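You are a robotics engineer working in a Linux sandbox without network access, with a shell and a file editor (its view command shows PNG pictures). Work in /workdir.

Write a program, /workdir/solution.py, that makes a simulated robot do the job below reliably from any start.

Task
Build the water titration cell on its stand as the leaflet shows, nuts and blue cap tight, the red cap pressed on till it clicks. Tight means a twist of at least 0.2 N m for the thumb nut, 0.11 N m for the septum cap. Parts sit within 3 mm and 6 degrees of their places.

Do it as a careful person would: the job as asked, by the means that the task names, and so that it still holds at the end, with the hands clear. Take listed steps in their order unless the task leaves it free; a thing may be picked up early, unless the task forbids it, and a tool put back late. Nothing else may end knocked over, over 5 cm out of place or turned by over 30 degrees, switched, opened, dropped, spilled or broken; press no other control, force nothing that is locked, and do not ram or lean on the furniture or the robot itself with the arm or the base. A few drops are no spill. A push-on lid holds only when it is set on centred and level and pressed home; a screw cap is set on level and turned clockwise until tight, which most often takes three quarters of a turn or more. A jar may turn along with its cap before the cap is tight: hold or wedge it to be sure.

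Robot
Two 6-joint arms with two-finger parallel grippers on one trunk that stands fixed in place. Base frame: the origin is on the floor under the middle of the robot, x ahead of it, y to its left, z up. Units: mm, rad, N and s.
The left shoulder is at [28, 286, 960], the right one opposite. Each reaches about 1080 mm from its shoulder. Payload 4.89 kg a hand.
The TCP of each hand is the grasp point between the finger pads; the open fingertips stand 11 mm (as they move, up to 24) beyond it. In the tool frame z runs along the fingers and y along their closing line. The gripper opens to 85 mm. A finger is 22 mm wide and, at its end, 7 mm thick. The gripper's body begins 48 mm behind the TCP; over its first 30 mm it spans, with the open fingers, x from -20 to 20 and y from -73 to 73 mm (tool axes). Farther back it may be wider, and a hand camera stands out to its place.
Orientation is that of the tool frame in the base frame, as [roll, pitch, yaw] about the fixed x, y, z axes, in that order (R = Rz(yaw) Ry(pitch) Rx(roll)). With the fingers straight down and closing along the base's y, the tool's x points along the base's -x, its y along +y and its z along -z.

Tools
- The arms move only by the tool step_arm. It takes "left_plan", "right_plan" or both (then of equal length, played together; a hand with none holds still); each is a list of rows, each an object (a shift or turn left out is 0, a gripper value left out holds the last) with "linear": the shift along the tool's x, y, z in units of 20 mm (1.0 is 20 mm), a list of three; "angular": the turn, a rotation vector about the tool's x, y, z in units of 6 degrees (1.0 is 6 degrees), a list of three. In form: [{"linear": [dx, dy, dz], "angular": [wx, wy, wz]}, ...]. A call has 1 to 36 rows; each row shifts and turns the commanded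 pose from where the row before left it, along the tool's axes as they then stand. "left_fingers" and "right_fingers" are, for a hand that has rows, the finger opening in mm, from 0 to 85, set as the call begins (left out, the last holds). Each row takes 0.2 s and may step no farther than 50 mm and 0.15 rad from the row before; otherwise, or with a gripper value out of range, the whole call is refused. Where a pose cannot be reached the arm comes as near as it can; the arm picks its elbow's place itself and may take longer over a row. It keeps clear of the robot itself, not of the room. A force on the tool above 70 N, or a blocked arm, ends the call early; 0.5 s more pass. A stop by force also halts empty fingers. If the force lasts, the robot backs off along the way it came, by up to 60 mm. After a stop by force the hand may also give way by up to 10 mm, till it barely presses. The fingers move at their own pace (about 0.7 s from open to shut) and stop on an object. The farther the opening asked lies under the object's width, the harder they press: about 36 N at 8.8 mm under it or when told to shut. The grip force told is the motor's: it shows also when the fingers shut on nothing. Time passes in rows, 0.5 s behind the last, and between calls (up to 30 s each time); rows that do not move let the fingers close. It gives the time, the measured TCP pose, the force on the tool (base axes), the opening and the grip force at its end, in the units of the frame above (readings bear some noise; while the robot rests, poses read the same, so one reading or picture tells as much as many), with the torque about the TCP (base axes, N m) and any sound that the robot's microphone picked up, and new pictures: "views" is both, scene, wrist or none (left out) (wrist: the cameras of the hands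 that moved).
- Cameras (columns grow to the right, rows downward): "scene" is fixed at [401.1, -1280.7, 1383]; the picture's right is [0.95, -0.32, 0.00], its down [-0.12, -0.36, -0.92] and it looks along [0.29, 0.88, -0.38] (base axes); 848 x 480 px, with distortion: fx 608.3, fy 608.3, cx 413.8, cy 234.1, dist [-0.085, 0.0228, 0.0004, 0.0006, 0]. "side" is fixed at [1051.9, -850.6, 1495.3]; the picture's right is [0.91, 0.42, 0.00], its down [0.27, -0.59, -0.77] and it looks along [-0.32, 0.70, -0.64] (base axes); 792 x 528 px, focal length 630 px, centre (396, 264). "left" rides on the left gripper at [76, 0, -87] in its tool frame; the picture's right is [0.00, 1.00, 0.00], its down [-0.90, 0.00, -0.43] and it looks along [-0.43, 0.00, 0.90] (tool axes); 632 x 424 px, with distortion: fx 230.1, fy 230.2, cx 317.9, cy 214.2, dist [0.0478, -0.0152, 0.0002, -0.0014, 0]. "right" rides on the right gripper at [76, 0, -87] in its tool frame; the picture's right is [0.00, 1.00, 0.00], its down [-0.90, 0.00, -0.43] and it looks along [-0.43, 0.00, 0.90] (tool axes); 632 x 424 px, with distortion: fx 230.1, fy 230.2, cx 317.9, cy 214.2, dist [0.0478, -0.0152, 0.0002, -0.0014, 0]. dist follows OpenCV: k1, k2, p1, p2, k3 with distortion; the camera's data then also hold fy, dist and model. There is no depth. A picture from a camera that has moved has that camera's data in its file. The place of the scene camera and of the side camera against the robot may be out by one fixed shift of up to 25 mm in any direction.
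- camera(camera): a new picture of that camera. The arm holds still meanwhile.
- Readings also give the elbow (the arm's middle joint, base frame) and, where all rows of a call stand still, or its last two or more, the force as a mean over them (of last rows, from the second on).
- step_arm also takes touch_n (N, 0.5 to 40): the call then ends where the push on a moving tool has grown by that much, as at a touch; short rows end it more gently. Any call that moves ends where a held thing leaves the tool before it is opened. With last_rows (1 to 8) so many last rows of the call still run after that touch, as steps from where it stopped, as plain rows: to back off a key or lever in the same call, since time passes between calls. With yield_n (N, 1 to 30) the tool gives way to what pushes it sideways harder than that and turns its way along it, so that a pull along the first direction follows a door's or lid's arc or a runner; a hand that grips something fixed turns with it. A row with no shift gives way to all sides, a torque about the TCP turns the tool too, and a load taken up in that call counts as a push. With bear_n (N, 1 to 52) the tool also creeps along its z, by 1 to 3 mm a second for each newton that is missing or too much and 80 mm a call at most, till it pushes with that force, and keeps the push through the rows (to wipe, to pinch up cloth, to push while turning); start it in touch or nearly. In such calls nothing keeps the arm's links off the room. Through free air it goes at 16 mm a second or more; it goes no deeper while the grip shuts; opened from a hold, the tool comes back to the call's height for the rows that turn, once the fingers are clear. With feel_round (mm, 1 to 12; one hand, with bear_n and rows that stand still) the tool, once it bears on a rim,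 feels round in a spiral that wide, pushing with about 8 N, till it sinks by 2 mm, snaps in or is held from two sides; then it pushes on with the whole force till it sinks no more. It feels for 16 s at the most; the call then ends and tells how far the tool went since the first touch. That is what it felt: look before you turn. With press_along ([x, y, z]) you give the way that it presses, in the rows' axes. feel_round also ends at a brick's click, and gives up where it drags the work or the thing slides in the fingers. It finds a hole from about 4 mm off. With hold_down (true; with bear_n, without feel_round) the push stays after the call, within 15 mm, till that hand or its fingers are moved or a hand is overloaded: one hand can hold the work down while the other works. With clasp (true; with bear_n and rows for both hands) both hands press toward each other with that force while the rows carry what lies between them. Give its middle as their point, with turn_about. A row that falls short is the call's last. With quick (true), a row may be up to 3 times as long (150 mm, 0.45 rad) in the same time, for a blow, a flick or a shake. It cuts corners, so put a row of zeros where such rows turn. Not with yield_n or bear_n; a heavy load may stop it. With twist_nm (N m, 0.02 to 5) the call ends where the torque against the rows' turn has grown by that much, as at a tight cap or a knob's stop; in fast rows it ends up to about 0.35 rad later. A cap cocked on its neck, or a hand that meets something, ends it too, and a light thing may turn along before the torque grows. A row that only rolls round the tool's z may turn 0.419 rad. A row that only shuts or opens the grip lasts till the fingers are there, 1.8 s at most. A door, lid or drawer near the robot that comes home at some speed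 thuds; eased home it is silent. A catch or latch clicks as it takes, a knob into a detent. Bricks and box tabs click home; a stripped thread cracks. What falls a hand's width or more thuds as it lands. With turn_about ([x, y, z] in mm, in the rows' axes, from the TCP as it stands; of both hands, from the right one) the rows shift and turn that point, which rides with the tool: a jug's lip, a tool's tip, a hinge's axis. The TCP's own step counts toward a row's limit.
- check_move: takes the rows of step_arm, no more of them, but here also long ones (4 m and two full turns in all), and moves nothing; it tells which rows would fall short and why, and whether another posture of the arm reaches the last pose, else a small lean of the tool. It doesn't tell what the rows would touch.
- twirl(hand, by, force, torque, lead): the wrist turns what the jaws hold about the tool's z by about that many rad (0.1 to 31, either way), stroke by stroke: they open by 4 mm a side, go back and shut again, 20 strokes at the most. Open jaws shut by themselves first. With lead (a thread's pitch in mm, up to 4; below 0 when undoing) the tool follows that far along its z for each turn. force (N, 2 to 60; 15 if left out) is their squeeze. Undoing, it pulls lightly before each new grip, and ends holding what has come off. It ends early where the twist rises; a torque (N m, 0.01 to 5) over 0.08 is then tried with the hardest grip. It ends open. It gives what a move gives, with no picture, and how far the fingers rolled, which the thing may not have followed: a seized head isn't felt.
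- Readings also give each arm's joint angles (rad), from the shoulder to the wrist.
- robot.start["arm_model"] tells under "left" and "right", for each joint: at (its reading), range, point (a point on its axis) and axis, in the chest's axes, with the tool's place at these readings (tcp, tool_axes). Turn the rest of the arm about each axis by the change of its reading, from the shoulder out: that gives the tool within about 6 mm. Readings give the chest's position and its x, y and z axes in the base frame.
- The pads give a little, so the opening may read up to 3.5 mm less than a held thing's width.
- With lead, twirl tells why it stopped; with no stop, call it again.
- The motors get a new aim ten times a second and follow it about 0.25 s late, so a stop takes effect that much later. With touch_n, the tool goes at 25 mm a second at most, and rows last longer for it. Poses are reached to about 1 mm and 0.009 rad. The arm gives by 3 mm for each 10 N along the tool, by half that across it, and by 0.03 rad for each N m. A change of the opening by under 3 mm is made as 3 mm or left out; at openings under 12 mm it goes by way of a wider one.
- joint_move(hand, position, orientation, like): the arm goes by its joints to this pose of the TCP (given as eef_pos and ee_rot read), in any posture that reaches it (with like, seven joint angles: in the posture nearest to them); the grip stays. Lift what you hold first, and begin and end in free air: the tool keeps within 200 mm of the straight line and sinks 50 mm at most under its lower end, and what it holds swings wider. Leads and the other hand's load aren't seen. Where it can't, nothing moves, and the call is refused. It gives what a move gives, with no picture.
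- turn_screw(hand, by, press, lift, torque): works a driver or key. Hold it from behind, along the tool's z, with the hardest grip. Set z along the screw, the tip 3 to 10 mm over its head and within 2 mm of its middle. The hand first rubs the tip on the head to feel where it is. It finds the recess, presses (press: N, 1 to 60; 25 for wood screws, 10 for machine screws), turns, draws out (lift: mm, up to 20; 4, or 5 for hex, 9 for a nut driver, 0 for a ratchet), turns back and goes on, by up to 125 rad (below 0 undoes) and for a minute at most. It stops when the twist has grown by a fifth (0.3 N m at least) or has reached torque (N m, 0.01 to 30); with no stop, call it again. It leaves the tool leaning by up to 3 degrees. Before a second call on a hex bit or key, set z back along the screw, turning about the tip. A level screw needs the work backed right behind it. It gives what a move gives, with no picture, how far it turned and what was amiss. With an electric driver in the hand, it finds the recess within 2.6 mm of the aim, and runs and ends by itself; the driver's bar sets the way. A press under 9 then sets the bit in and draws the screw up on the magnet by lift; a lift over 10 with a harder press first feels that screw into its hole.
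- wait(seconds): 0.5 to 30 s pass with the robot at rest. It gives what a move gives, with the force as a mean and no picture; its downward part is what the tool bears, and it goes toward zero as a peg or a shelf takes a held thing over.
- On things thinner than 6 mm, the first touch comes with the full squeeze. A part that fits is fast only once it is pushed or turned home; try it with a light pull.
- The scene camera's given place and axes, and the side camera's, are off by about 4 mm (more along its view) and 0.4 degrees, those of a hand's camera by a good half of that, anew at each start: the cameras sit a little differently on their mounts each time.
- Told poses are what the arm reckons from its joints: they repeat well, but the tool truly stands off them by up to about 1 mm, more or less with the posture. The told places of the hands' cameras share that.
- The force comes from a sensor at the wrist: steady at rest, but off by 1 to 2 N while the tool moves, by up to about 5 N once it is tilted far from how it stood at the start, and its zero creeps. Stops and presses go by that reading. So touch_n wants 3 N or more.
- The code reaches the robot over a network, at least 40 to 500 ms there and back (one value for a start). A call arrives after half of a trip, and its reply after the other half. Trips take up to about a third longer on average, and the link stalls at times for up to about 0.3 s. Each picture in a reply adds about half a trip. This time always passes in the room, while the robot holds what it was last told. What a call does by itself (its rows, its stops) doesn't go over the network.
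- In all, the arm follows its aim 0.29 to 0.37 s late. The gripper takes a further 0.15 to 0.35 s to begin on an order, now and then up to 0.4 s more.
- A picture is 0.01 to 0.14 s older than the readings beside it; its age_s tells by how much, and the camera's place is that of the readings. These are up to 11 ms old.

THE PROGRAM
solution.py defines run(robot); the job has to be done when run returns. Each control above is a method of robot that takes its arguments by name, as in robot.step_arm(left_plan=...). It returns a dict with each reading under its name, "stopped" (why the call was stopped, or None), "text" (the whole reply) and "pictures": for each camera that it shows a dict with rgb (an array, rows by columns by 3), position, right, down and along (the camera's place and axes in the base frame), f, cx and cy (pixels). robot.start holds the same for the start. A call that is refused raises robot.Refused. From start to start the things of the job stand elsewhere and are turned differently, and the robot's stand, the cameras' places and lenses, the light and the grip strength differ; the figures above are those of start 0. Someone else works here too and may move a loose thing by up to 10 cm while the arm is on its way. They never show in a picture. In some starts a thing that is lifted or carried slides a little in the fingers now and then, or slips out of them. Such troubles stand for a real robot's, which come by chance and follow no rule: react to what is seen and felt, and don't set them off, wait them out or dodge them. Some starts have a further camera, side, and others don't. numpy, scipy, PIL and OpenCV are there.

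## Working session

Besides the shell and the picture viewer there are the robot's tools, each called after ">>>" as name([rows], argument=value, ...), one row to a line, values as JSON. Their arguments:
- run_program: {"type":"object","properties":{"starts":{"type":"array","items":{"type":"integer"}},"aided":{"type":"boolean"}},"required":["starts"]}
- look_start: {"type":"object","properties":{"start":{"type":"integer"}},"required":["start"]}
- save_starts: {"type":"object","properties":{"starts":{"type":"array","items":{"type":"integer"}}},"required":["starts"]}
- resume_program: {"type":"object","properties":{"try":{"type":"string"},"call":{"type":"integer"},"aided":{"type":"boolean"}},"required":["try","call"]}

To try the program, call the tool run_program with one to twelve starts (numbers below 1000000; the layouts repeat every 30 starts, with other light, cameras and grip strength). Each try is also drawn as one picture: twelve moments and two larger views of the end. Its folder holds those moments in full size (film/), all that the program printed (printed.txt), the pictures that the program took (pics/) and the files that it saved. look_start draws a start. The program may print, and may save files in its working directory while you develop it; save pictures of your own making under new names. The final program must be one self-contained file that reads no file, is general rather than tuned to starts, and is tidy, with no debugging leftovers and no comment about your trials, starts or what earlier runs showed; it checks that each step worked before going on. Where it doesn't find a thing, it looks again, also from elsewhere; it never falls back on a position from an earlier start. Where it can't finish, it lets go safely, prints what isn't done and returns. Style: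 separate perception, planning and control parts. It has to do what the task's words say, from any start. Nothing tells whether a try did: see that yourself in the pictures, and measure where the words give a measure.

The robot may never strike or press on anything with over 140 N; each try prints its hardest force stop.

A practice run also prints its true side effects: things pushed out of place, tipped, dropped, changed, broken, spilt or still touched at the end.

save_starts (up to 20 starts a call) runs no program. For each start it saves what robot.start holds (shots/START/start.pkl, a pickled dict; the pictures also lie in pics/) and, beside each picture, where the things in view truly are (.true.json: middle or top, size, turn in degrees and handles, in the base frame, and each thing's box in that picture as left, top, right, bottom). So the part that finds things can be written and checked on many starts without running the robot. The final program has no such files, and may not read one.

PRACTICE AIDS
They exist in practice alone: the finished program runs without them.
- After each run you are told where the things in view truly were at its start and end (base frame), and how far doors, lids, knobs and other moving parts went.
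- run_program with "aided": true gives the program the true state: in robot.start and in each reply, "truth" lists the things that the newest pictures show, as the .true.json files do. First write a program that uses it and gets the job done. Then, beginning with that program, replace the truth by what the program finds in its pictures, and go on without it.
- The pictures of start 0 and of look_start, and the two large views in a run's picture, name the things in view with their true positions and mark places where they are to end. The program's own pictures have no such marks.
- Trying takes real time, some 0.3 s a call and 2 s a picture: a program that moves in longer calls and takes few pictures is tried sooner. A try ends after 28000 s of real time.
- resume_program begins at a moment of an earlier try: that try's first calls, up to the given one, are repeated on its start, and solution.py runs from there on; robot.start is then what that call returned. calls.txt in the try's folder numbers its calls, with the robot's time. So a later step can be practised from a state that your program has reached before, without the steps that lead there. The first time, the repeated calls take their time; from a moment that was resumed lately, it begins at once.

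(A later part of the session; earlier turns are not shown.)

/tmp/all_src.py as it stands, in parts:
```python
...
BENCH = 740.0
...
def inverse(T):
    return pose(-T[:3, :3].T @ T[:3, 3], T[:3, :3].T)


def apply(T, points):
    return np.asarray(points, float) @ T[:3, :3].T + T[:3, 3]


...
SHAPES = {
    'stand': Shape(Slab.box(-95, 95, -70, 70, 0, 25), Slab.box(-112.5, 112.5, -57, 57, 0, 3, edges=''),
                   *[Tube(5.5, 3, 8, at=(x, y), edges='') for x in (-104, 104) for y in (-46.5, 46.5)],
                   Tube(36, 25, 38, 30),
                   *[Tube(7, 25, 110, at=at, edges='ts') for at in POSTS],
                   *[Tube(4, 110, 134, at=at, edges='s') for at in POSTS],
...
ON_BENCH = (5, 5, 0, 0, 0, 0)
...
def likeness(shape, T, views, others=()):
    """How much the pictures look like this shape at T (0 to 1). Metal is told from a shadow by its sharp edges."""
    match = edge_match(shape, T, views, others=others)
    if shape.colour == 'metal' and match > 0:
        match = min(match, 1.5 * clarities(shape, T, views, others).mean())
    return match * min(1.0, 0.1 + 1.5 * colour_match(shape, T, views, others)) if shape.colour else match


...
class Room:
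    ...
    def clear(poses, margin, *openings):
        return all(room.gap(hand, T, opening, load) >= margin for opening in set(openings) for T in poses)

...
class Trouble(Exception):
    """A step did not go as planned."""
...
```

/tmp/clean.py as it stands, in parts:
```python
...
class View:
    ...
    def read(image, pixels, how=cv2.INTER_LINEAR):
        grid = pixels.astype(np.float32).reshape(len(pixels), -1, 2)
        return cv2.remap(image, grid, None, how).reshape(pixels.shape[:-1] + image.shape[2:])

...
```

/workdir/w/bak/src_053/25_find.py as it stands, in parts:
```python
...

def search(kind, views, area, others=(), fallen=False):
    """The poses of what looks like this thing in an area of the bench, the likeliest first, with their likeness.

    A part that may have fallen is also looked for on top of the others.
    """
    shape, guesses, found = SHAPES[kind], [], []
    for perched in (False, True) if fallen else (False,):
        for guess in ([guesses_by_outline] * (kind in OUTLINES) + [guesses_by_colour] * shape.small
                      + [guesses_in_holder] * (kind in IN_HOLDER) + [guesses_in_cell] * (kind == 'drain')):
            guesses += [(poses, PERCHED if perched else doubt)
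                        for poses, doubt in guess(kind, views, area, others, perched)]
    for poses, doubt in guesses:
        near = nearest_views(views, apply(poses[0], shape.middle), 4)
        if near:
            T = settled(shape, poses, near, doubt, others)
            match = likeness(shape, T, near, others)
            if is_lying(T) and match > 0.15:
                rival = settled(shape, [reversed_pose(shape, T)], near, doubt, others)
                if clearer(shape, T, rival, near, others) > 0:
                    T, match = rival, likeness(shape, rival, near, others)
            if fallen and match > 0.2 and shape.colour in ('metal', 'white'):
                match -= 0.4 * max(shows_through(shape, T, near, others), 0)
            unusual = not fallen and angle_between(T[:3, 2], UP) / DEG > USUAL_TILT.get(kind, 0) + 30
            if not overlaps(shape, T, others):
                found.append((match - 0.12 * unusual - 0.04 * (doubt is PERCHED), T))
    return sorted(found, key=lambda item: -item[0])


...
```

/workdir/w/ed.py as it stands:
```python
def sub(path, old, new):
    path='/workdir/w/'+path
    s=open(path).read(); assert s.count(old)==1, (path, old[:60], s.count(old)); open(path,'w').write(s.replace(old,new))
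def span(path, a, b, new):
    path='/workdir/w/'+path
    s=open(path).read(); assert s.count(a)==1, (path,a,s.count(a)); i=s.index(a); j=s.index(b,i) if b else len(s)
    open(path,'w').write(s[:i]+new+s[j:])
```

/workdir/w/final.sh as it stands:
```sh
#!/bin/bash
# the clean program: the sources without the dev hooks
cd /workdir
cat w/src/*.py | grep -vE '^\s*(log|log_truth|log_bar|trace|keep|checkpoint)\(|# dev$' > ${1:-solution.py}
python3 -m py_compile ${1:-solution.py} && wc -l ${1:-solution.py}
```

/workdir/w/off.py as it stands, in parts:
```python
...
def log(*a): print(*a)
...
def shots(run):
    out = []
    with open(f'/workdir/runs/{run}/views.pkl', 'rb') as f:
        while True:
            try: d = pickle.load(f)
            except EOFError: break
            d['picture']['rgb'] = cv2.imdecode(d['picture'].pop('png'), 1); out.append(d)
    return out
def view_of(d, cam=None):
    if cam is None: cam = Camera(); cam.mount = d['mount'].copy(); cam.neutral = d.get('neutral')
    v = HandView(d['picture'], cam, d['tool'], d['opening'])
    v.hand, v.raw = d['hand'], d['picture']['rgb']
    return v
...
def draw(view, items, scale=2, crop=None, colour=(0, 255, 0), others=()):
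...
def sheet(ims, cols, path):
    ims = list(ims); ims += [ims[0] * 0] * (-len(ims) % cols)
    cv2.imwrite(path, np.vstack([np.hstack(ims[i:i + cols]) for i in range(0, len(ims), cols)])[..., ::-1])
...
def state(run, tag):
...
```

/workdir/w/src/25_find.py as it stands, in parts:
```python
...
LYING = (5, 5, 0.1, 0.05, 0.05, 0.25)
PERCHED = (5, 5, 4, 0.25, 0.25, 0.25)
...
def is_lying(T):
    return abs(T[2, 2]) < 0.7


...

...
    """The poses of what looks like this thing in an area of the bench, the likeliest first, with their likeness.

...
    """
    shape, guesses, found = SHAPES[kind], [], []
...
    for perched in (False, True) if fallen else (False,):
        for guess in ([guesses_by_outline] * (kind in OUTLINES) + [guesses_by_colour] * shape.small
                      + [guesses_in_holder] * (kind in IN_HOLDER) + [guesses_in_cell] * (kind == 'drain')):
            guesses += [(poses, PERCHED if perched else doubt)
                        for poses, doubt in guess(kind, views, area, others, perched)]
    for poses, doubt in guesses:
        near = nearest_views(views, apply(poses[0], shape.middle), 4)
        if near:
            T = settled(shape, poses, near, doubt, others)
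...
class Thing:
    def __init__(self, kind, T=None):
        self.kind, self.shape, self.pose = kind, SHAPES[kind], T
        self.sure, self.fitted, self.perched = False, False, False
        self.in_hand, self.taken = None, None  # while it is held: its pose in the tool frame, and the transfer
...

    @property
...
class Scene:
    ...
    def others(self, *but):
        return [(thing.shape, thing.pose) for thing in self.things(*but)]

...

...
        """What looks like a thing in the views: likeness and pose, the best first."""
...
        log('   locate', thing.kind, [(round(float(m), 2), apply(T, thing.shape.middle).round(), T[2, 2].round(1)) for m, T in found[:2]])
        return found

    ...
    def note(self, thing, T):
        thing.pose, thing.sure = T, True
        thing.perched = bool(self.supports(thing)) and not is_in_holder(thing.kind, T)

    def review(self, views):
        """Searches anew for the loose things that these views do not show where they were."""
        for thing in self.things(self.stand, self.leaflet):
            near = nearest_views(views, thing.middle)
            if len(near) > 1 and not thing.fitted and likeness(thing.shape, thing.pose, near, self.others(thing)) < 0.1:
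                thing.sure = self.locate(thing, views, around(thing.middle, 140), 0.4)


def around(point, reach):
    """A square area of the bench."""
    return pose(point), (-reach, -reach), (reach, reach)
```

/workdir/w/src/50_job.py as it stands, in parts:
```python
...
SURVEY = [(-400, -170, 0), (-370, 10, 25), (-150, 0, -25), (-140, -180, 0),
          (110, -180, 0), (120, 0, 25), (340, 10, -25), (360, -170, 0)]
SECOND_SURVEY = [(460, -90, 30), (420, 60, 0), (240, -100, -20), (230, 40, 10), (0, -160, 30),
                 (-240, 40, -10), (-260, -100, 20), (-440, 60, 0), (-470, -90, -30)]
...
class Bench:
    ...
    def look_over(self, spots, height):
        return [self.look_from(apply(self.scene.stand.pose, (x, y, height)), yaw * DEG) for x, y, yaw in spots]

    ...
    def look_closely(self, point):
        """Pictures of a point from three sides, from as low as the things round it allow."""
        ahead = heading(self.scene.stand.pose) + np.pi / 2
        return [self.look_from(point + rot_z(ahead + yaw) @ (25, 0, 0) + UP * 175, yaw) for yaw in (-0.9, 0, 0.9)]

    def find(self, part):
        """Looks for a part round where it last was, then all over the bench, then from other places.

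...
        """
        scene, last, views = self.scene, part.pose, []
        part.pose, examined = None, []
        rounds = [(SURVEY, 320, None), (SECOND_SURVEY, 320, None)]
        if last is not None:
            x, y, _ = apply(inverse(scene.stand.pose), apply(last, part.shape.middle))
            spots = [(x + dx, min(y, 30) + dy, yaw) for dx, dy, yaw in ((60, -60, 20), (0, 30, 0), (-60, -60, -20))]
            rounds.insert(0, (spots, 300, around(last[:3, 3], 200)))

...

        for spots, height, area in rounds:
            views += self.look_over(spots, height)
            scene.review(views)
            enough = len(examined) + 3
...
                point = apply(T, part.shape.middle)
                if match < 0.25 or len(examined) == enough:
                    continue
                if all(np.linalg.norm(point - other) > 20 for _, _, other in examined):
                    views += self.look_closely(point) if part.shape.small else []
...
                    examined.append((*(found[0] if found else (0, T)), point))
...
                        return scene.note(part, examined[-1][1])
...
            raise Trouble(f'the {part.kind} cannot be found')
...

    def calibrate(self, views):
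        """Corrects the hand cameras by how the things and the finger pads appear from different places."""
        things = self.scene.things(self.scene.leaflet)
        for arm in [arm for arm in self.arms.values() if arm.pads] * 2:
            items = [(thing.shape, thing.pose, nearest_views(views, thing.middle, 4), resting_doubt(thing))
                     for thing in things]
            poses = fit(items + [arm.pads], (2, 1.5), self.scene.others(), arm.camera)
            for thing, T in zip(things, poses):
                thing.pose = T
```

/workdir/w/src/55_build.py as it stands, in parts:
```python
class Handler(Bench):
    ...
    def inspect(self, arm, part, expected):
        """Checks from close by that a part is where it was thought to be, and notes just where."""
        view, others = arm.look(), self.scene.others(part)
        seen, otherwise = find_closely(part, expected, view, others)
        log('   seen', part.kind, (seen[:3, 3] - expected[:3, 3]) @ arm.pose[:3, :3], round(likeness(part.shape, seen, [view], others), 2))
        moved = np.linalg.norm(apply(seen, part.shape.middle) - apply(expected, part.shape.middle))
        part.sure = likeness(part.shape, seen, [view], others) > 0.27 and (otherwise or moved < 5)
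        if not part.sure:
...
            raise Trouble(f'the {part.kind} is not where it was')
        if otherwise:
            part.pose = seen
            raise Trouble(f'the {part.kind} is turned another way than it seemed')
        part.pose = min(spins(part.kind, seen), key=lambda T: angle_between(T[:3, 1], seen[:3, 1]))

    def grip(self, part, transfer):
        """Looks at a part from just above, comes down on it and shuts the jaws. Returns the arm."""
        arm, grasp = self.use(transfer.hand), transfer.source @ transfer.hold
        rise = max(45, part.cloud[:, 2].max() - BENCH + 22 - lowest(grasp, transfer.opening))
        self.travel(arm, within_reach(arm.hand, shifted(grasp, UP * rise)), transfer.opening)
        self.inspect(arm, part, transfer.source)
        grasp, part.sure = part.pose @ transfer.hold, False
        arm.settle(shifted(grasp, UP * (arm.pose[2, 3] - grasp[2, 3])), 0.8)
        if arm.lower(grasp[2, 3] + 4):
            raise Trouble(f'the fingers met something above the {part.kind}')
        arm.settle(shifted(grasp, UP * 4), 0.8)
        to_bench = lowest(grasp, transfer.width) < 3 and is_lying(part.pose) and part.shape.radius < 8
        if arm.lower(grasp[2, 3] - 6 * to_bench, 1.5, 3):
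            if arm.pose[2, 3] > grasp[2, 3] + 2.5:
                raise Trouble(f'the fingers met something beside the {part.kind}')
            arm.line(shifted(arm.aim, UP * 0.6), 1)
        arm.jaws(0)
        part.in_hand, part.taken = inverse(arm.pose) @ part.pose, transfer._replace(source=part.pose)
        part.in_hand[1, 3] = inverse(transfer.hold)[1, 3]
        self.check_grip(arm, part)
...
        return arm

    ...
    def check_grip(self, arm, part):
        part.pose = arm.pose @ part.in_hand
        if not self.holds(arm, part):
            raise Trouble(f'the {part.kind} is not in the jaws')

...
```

```bash
cd /workdir/w; grep -nE "shot|locate bush|STAGE" ../runs/054_start669/log.txt | sed -n 10,60p | sed 's/array//g; s/^[0-9]*: *//' | cut -c1-60 | tr '\n' ';' | cut -c1-900; echo; python3 - <<'E'
from ed import *
sub('src/25_find.py', '''def search(kind, views, area, others=(), fallen=False):
    """The poses of what looks like this thing in an area of the bench, the likeliest first, with their likeness.

    A part that may have fallen is also looked for on top of the others.
    """
    shape, guesses, found = SHAPES[kind], [], []
''', '''def search(kind, views, area, others=(), fallen=False, hints=()):
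    """The poses of what looks like this thing in an area of the bench, the likeliest first, with their likeness.

    A part that may have fallen is also looked for on top of the others. `hints` are further poses to try.
    """
    shape, guesses, found = SHAPES[kind], [], []
    for T in hints:
        on_top = apply(T, shape.cloud)[:, 2].min() > BENCH + 2
        guesses.append(([T], PERCHED if on_top else LYING if is_lying(T) else ON_BENCH))
''')
span('src/25_find.py', '    def candidates(self', "        log('   locate'", '''    def candidates(self, thing, views, area=None, fallen=False, hints=()):
        """What looks like a thing in the views: likeness and pose, the best first."""
        area = area or (self.stand.pose, *self.WORK_AREA)
        found = search(thing.kind, views, area, self.others(thing), fallen, hints)
''')
sub('src/25_find.py', '''        self.in_hand, self.taken = None, None  # while it is held: its pose in the tool frame, and the transfer
''', '''        self.in_hand, self.taken = None, None  # while it is held: its pose in the tool frame, and the transfer
        self.misses = []  # where the hand came for it in vain since it was last held
''')
span('src/50_job.py', '    def find(self, part):', '    def calibrate(', '''    def find(self, part):
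        """Looks for a part round where it last was, then all over the bench, then from other places.

        Whatever may be the part is examined from close by. What has misled the hand before counts for less.
        """
        scene, last, views = self.scene, part.pose, []
        part.pose, examined = None, []
        rounds = [(SURVEY, 320, None), (SECOND_SURVEY, 320, None)]
        if last is not None:
            x, y, _ = apply(inverse(scene.stand.pose), apply(last, part.shape.middle))
            spots = [(x + dx, min(y, 30) + dy, yaw) for dx, dy, yaw in ((60, -60, 20), (0, 30, 0), (-60, -60, -20))]
            rounds.insert(0, (spots, 300, around(last[:3, 3], 200)))

        def merit(match, T):
            return match - 0.2 * sum(np.linalg.norm(apply(T, part.shape.middle) - miss) < 12 for miss in part.misses)

        for spots, height, area in rounds:
            views += self.look_over(spots, height)
            scene.review(views)
            enough = len(examined) + 3
            for match, T in sorted(scene.candidates(part, views, area, True), key=lambda found: -merit(*found)):
                point = apply(T, part.shape.middle)
                if match < 0.25 or len(examined) == enough:
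                    continue
                if all(np.linalg.norm(point - other) > 20 for _, _, other in examined):
                    views += self.look_closely(point) if part.shape.small else []
                    found = scene.candidates(part, views, around(point, 30 + part.shape.extent), True, [T])
                    examined.append((*(found[0] if found else (0, T)), point))
                    if merit(*examined[-1][:2]) > 0.47:
                        return scene.note(part, examined[-1][1])
        likely = [(match, T) for match, T, _ in examined if match > 0.3]
        if not likely:
            raise Trouble(f'the {part.kind} cannot be found')
        return scene.note(part, max(likely, key=lambda found: merit(*found))[1])

''')
sub('src/55_build.py', '''        if not part.sure:
            raise Trouble(f'the {part.kind} is not where it was')
''', '''        if not part.sure:
            part.misses.append(part.middle)
            raise Trouble(f'the {part.kind} is not where it was')
''')
sub('src/55_build.py', '''        part.in_hand[1, 3] = inverse(transfer.hold)[1, 3]
        self.check_grip(arm, part)
''', '''        part.in_hand[1, 3] = inverse(transfer.hold)[1, 3]
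        self.check_grip(arm, part)
        part.misses.clear()
''')
E
cat > t71.py <<'E'
from off import *
S = {d['n']: d for d in shots('054_start669')}
sc = state('054_start669', 'survey'); b = sc['bush']; b.pose = None
wide = [view_of(S[n]) for n in (11, 12, 13)]; close = [view_of(S[n]) for n in (14, 15, 16)]
f = sc.candidates(b, wide, around(np.array([632, 146, 750.]), 200), True); T = f[0][1]; p = apply(T, b.shape.middle)
sc.candidates(b, wide + close, around(p, 30 + b.shape.extent), True)
sc.candidates(b, wide + close, around(p, 30 + b.shape.extent), True, [T])
sheet([draw(v, [(b.shape, T)], 6, (p, 40)) for v in close], 3, 'a.png')
E
python3 t71.py
```

```text
locate bush [(0.64, ([752., 121., 752.]), -1.0), (0.35, ([75;STAGE bush left 6.3 [632.28 146.23 757.  ] -1.0 0.0 [45, 45];shot 10;shot 11;shot 12;shot 13;locate bush [(0.59, ([622., 144., 750.]), 0.2), (0.39, ([618;shot 14;shot 15;shot 16;locate bush [(0.39, ([630., 144., 752.]), -1.0), (0.35, ([62;shot 17;shot 18;shot 19;locate bush [(0.27, ([423.,  91., 750.]), 0.3), (0.21, ([400;shot 20;shot 21;shot 22;shot 23;shot 24;shot 25;shot 26;shot 27;locate bush [(0.61, ([622., 145., 750.]), 0.3), (0.37, ([624;shot 28;shot 29;shot 30;locate bush [(0.26, ([720.,  74., 758.]), 0.3), (0.15, ([725;shot 31;shot 32;shot 33;shot 34;shot 35;shot 36;shot 37;shot 38;shot 39;locate bush [(0.61, ([622., 145., 750.]), 0.3), (0.37, ([624;shot 40;shot 41;shot 42;locate bush [(0.66, ([646., 329., 773.]), -1.0), (0.59, ([64;STAGE bush left 5.5 [602.24 146.1  757.  ] -1.0 0.0 [49, 38];shot 43;shot 44;shot 45;sh

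   locate bush [(0.59, array([622., 144., 750.]), np.float64(0.2)), (0.38, array([617., 145., 752.]), np.float64(-1.0))]
   locate bush [(0.38, array([630., 144., 752.]), np.float64(-1.0)), (0.35, array([629., 144., 752.]), np.float64(1.0))]
   locate bush [(0.58, array([622., 145., 750.]), np.float64(0.3)), (0.38, array([630., 144., 752.]), np.float64(-1.0))]
```

View /workdir/w/a.png

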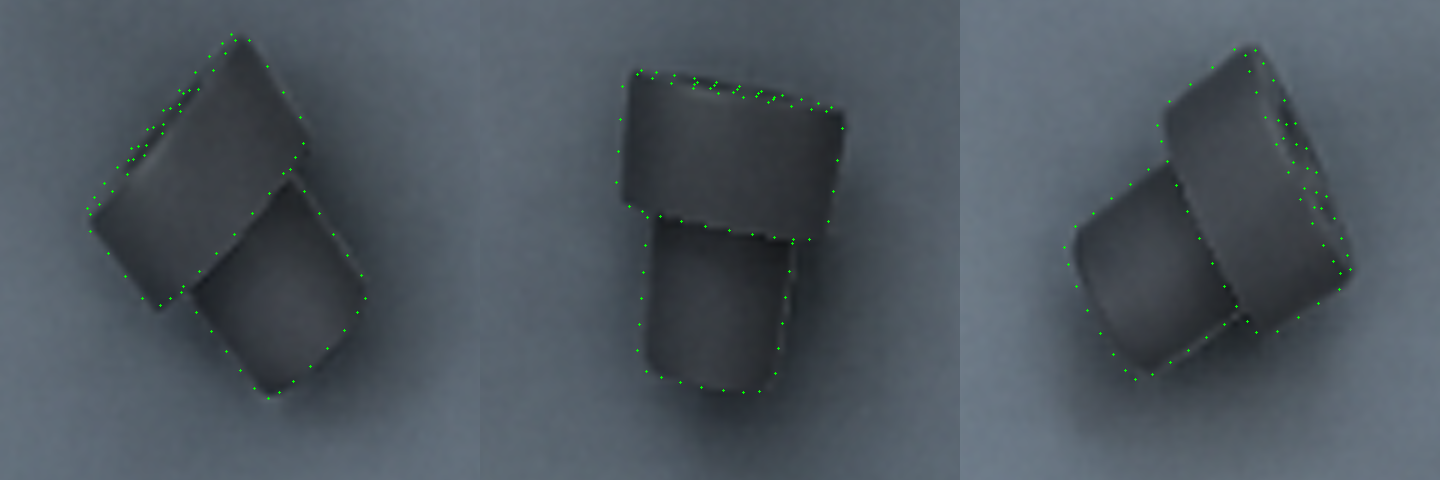

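```bash
cd /workdir/w && ./final.sh /tmp/clean.py && python3 unused.py; awk 'length>120' /tmp/clean.py; wc -l /tmp/clean.py; diff /tmp/clean.py clean_053.py
```

```text
2501 /tmp/clean.py
local guesses_in_holder {'area', 'views'}
local guesses_in_cell {'area', 'views'}
def run
local edges {'eye'}
undefined set()
2501 /tmp/clean.py
901c901
< def search(kind, views, area, others=(), fallen=False, hints=()):
---
> def search(kind, views, area, others=(), fallen=False):
904c904
<     A part that may have fallen is also looked for on top of the others. `hints` are further poses to try.
---
>     A part that may have fallen is also looked for on top of the others.
907,909d906
<     for T in hints:
<         on_top = apply(T, shape.cloud)[:, 2].min() > BENCH + 2
<         guesses.append(([T], PERCHED if on_top else LYING if is_lying(T) else ON_BENCH))
1114d1110
<         self.misses = []  # where the hand came for it in vain since it was last held
1174c1170
<     def candidates(self, thing, views, area=None, fallen=False, hints=()):
---
>     def candidates(self, thing, views, area=None, fallen=False):
1176,1177c1172
<         area = area or (self.stand.pose, *self.WORK_AREA)
<         found = search(thing.kind, views, area, self.others(thing), fallen, hints)
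---
>         found = search(thing.kind, views, area or (self.stand.pose, *self.WORK_AREA), self.others(thing), fallen)
2034c2029
<         Whatever may be the part is examined from close by. What has misled the hand before counts for less.
---
>         Whatever may be the part is examined from close by.
2043,2046d2037
< 
<         def merit(match, T):
<             return match - 0.2 * sum(np.linalg.norm(apply(T, part.shape.middle) - miss) < 12 for miss in part.misses)
< 
2051c2042
<             for match, T in sorted(scene.candidates(part, views, area, True), key=lambda found: -merit(*found)):
---
>             for match, T in scene.candidates(part, views, area, True):
2054c2045
<                     continue
---
>                     break
2057c2048
<                     found = scene.candidates(part, views, around(point, 30 + part.shape.extent), True, [T])
---
>                     found = scene.candidates(part, views, around(point, 30 + part.shape.extent), True)
2059c2050
<                     if merit(*examined[-1][:2]) > 0.47:
---
>                     if examined[-1][0] > 0.47:
2061,2062c2052,2053
<         likely = [(match, T) for match, T, _ in examined if match > 0.3]
<         if not likely:
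---
>         match, T, _ = max(examined, key=lambda item: item[0], default=(0, None, None))
>         if match < 0.3:
2064c2055
<         return scene.note(part, max(likely, key=lambda found: merit(*found))[1])
---
>         return scene.note(part, T)
2090d2080
<             part.misses.append(part.middle)
2117d2106
<         part.misses.clear()
```

```bash
cd /workdir/w && ./final.sh && cmp /tmp/clean.py ../solution.py && cp ../solution.py clean_055.py && mkdir -p bak && cp -r src bak/src_055 && python3 -c "import ast;ast.parse(open('../solution.py').read())" && grep -n "STOP_AFTER\|open(\|imwrite\|pickle\|truth" ../solution.py | head
```

```text
2501 solution.py
```

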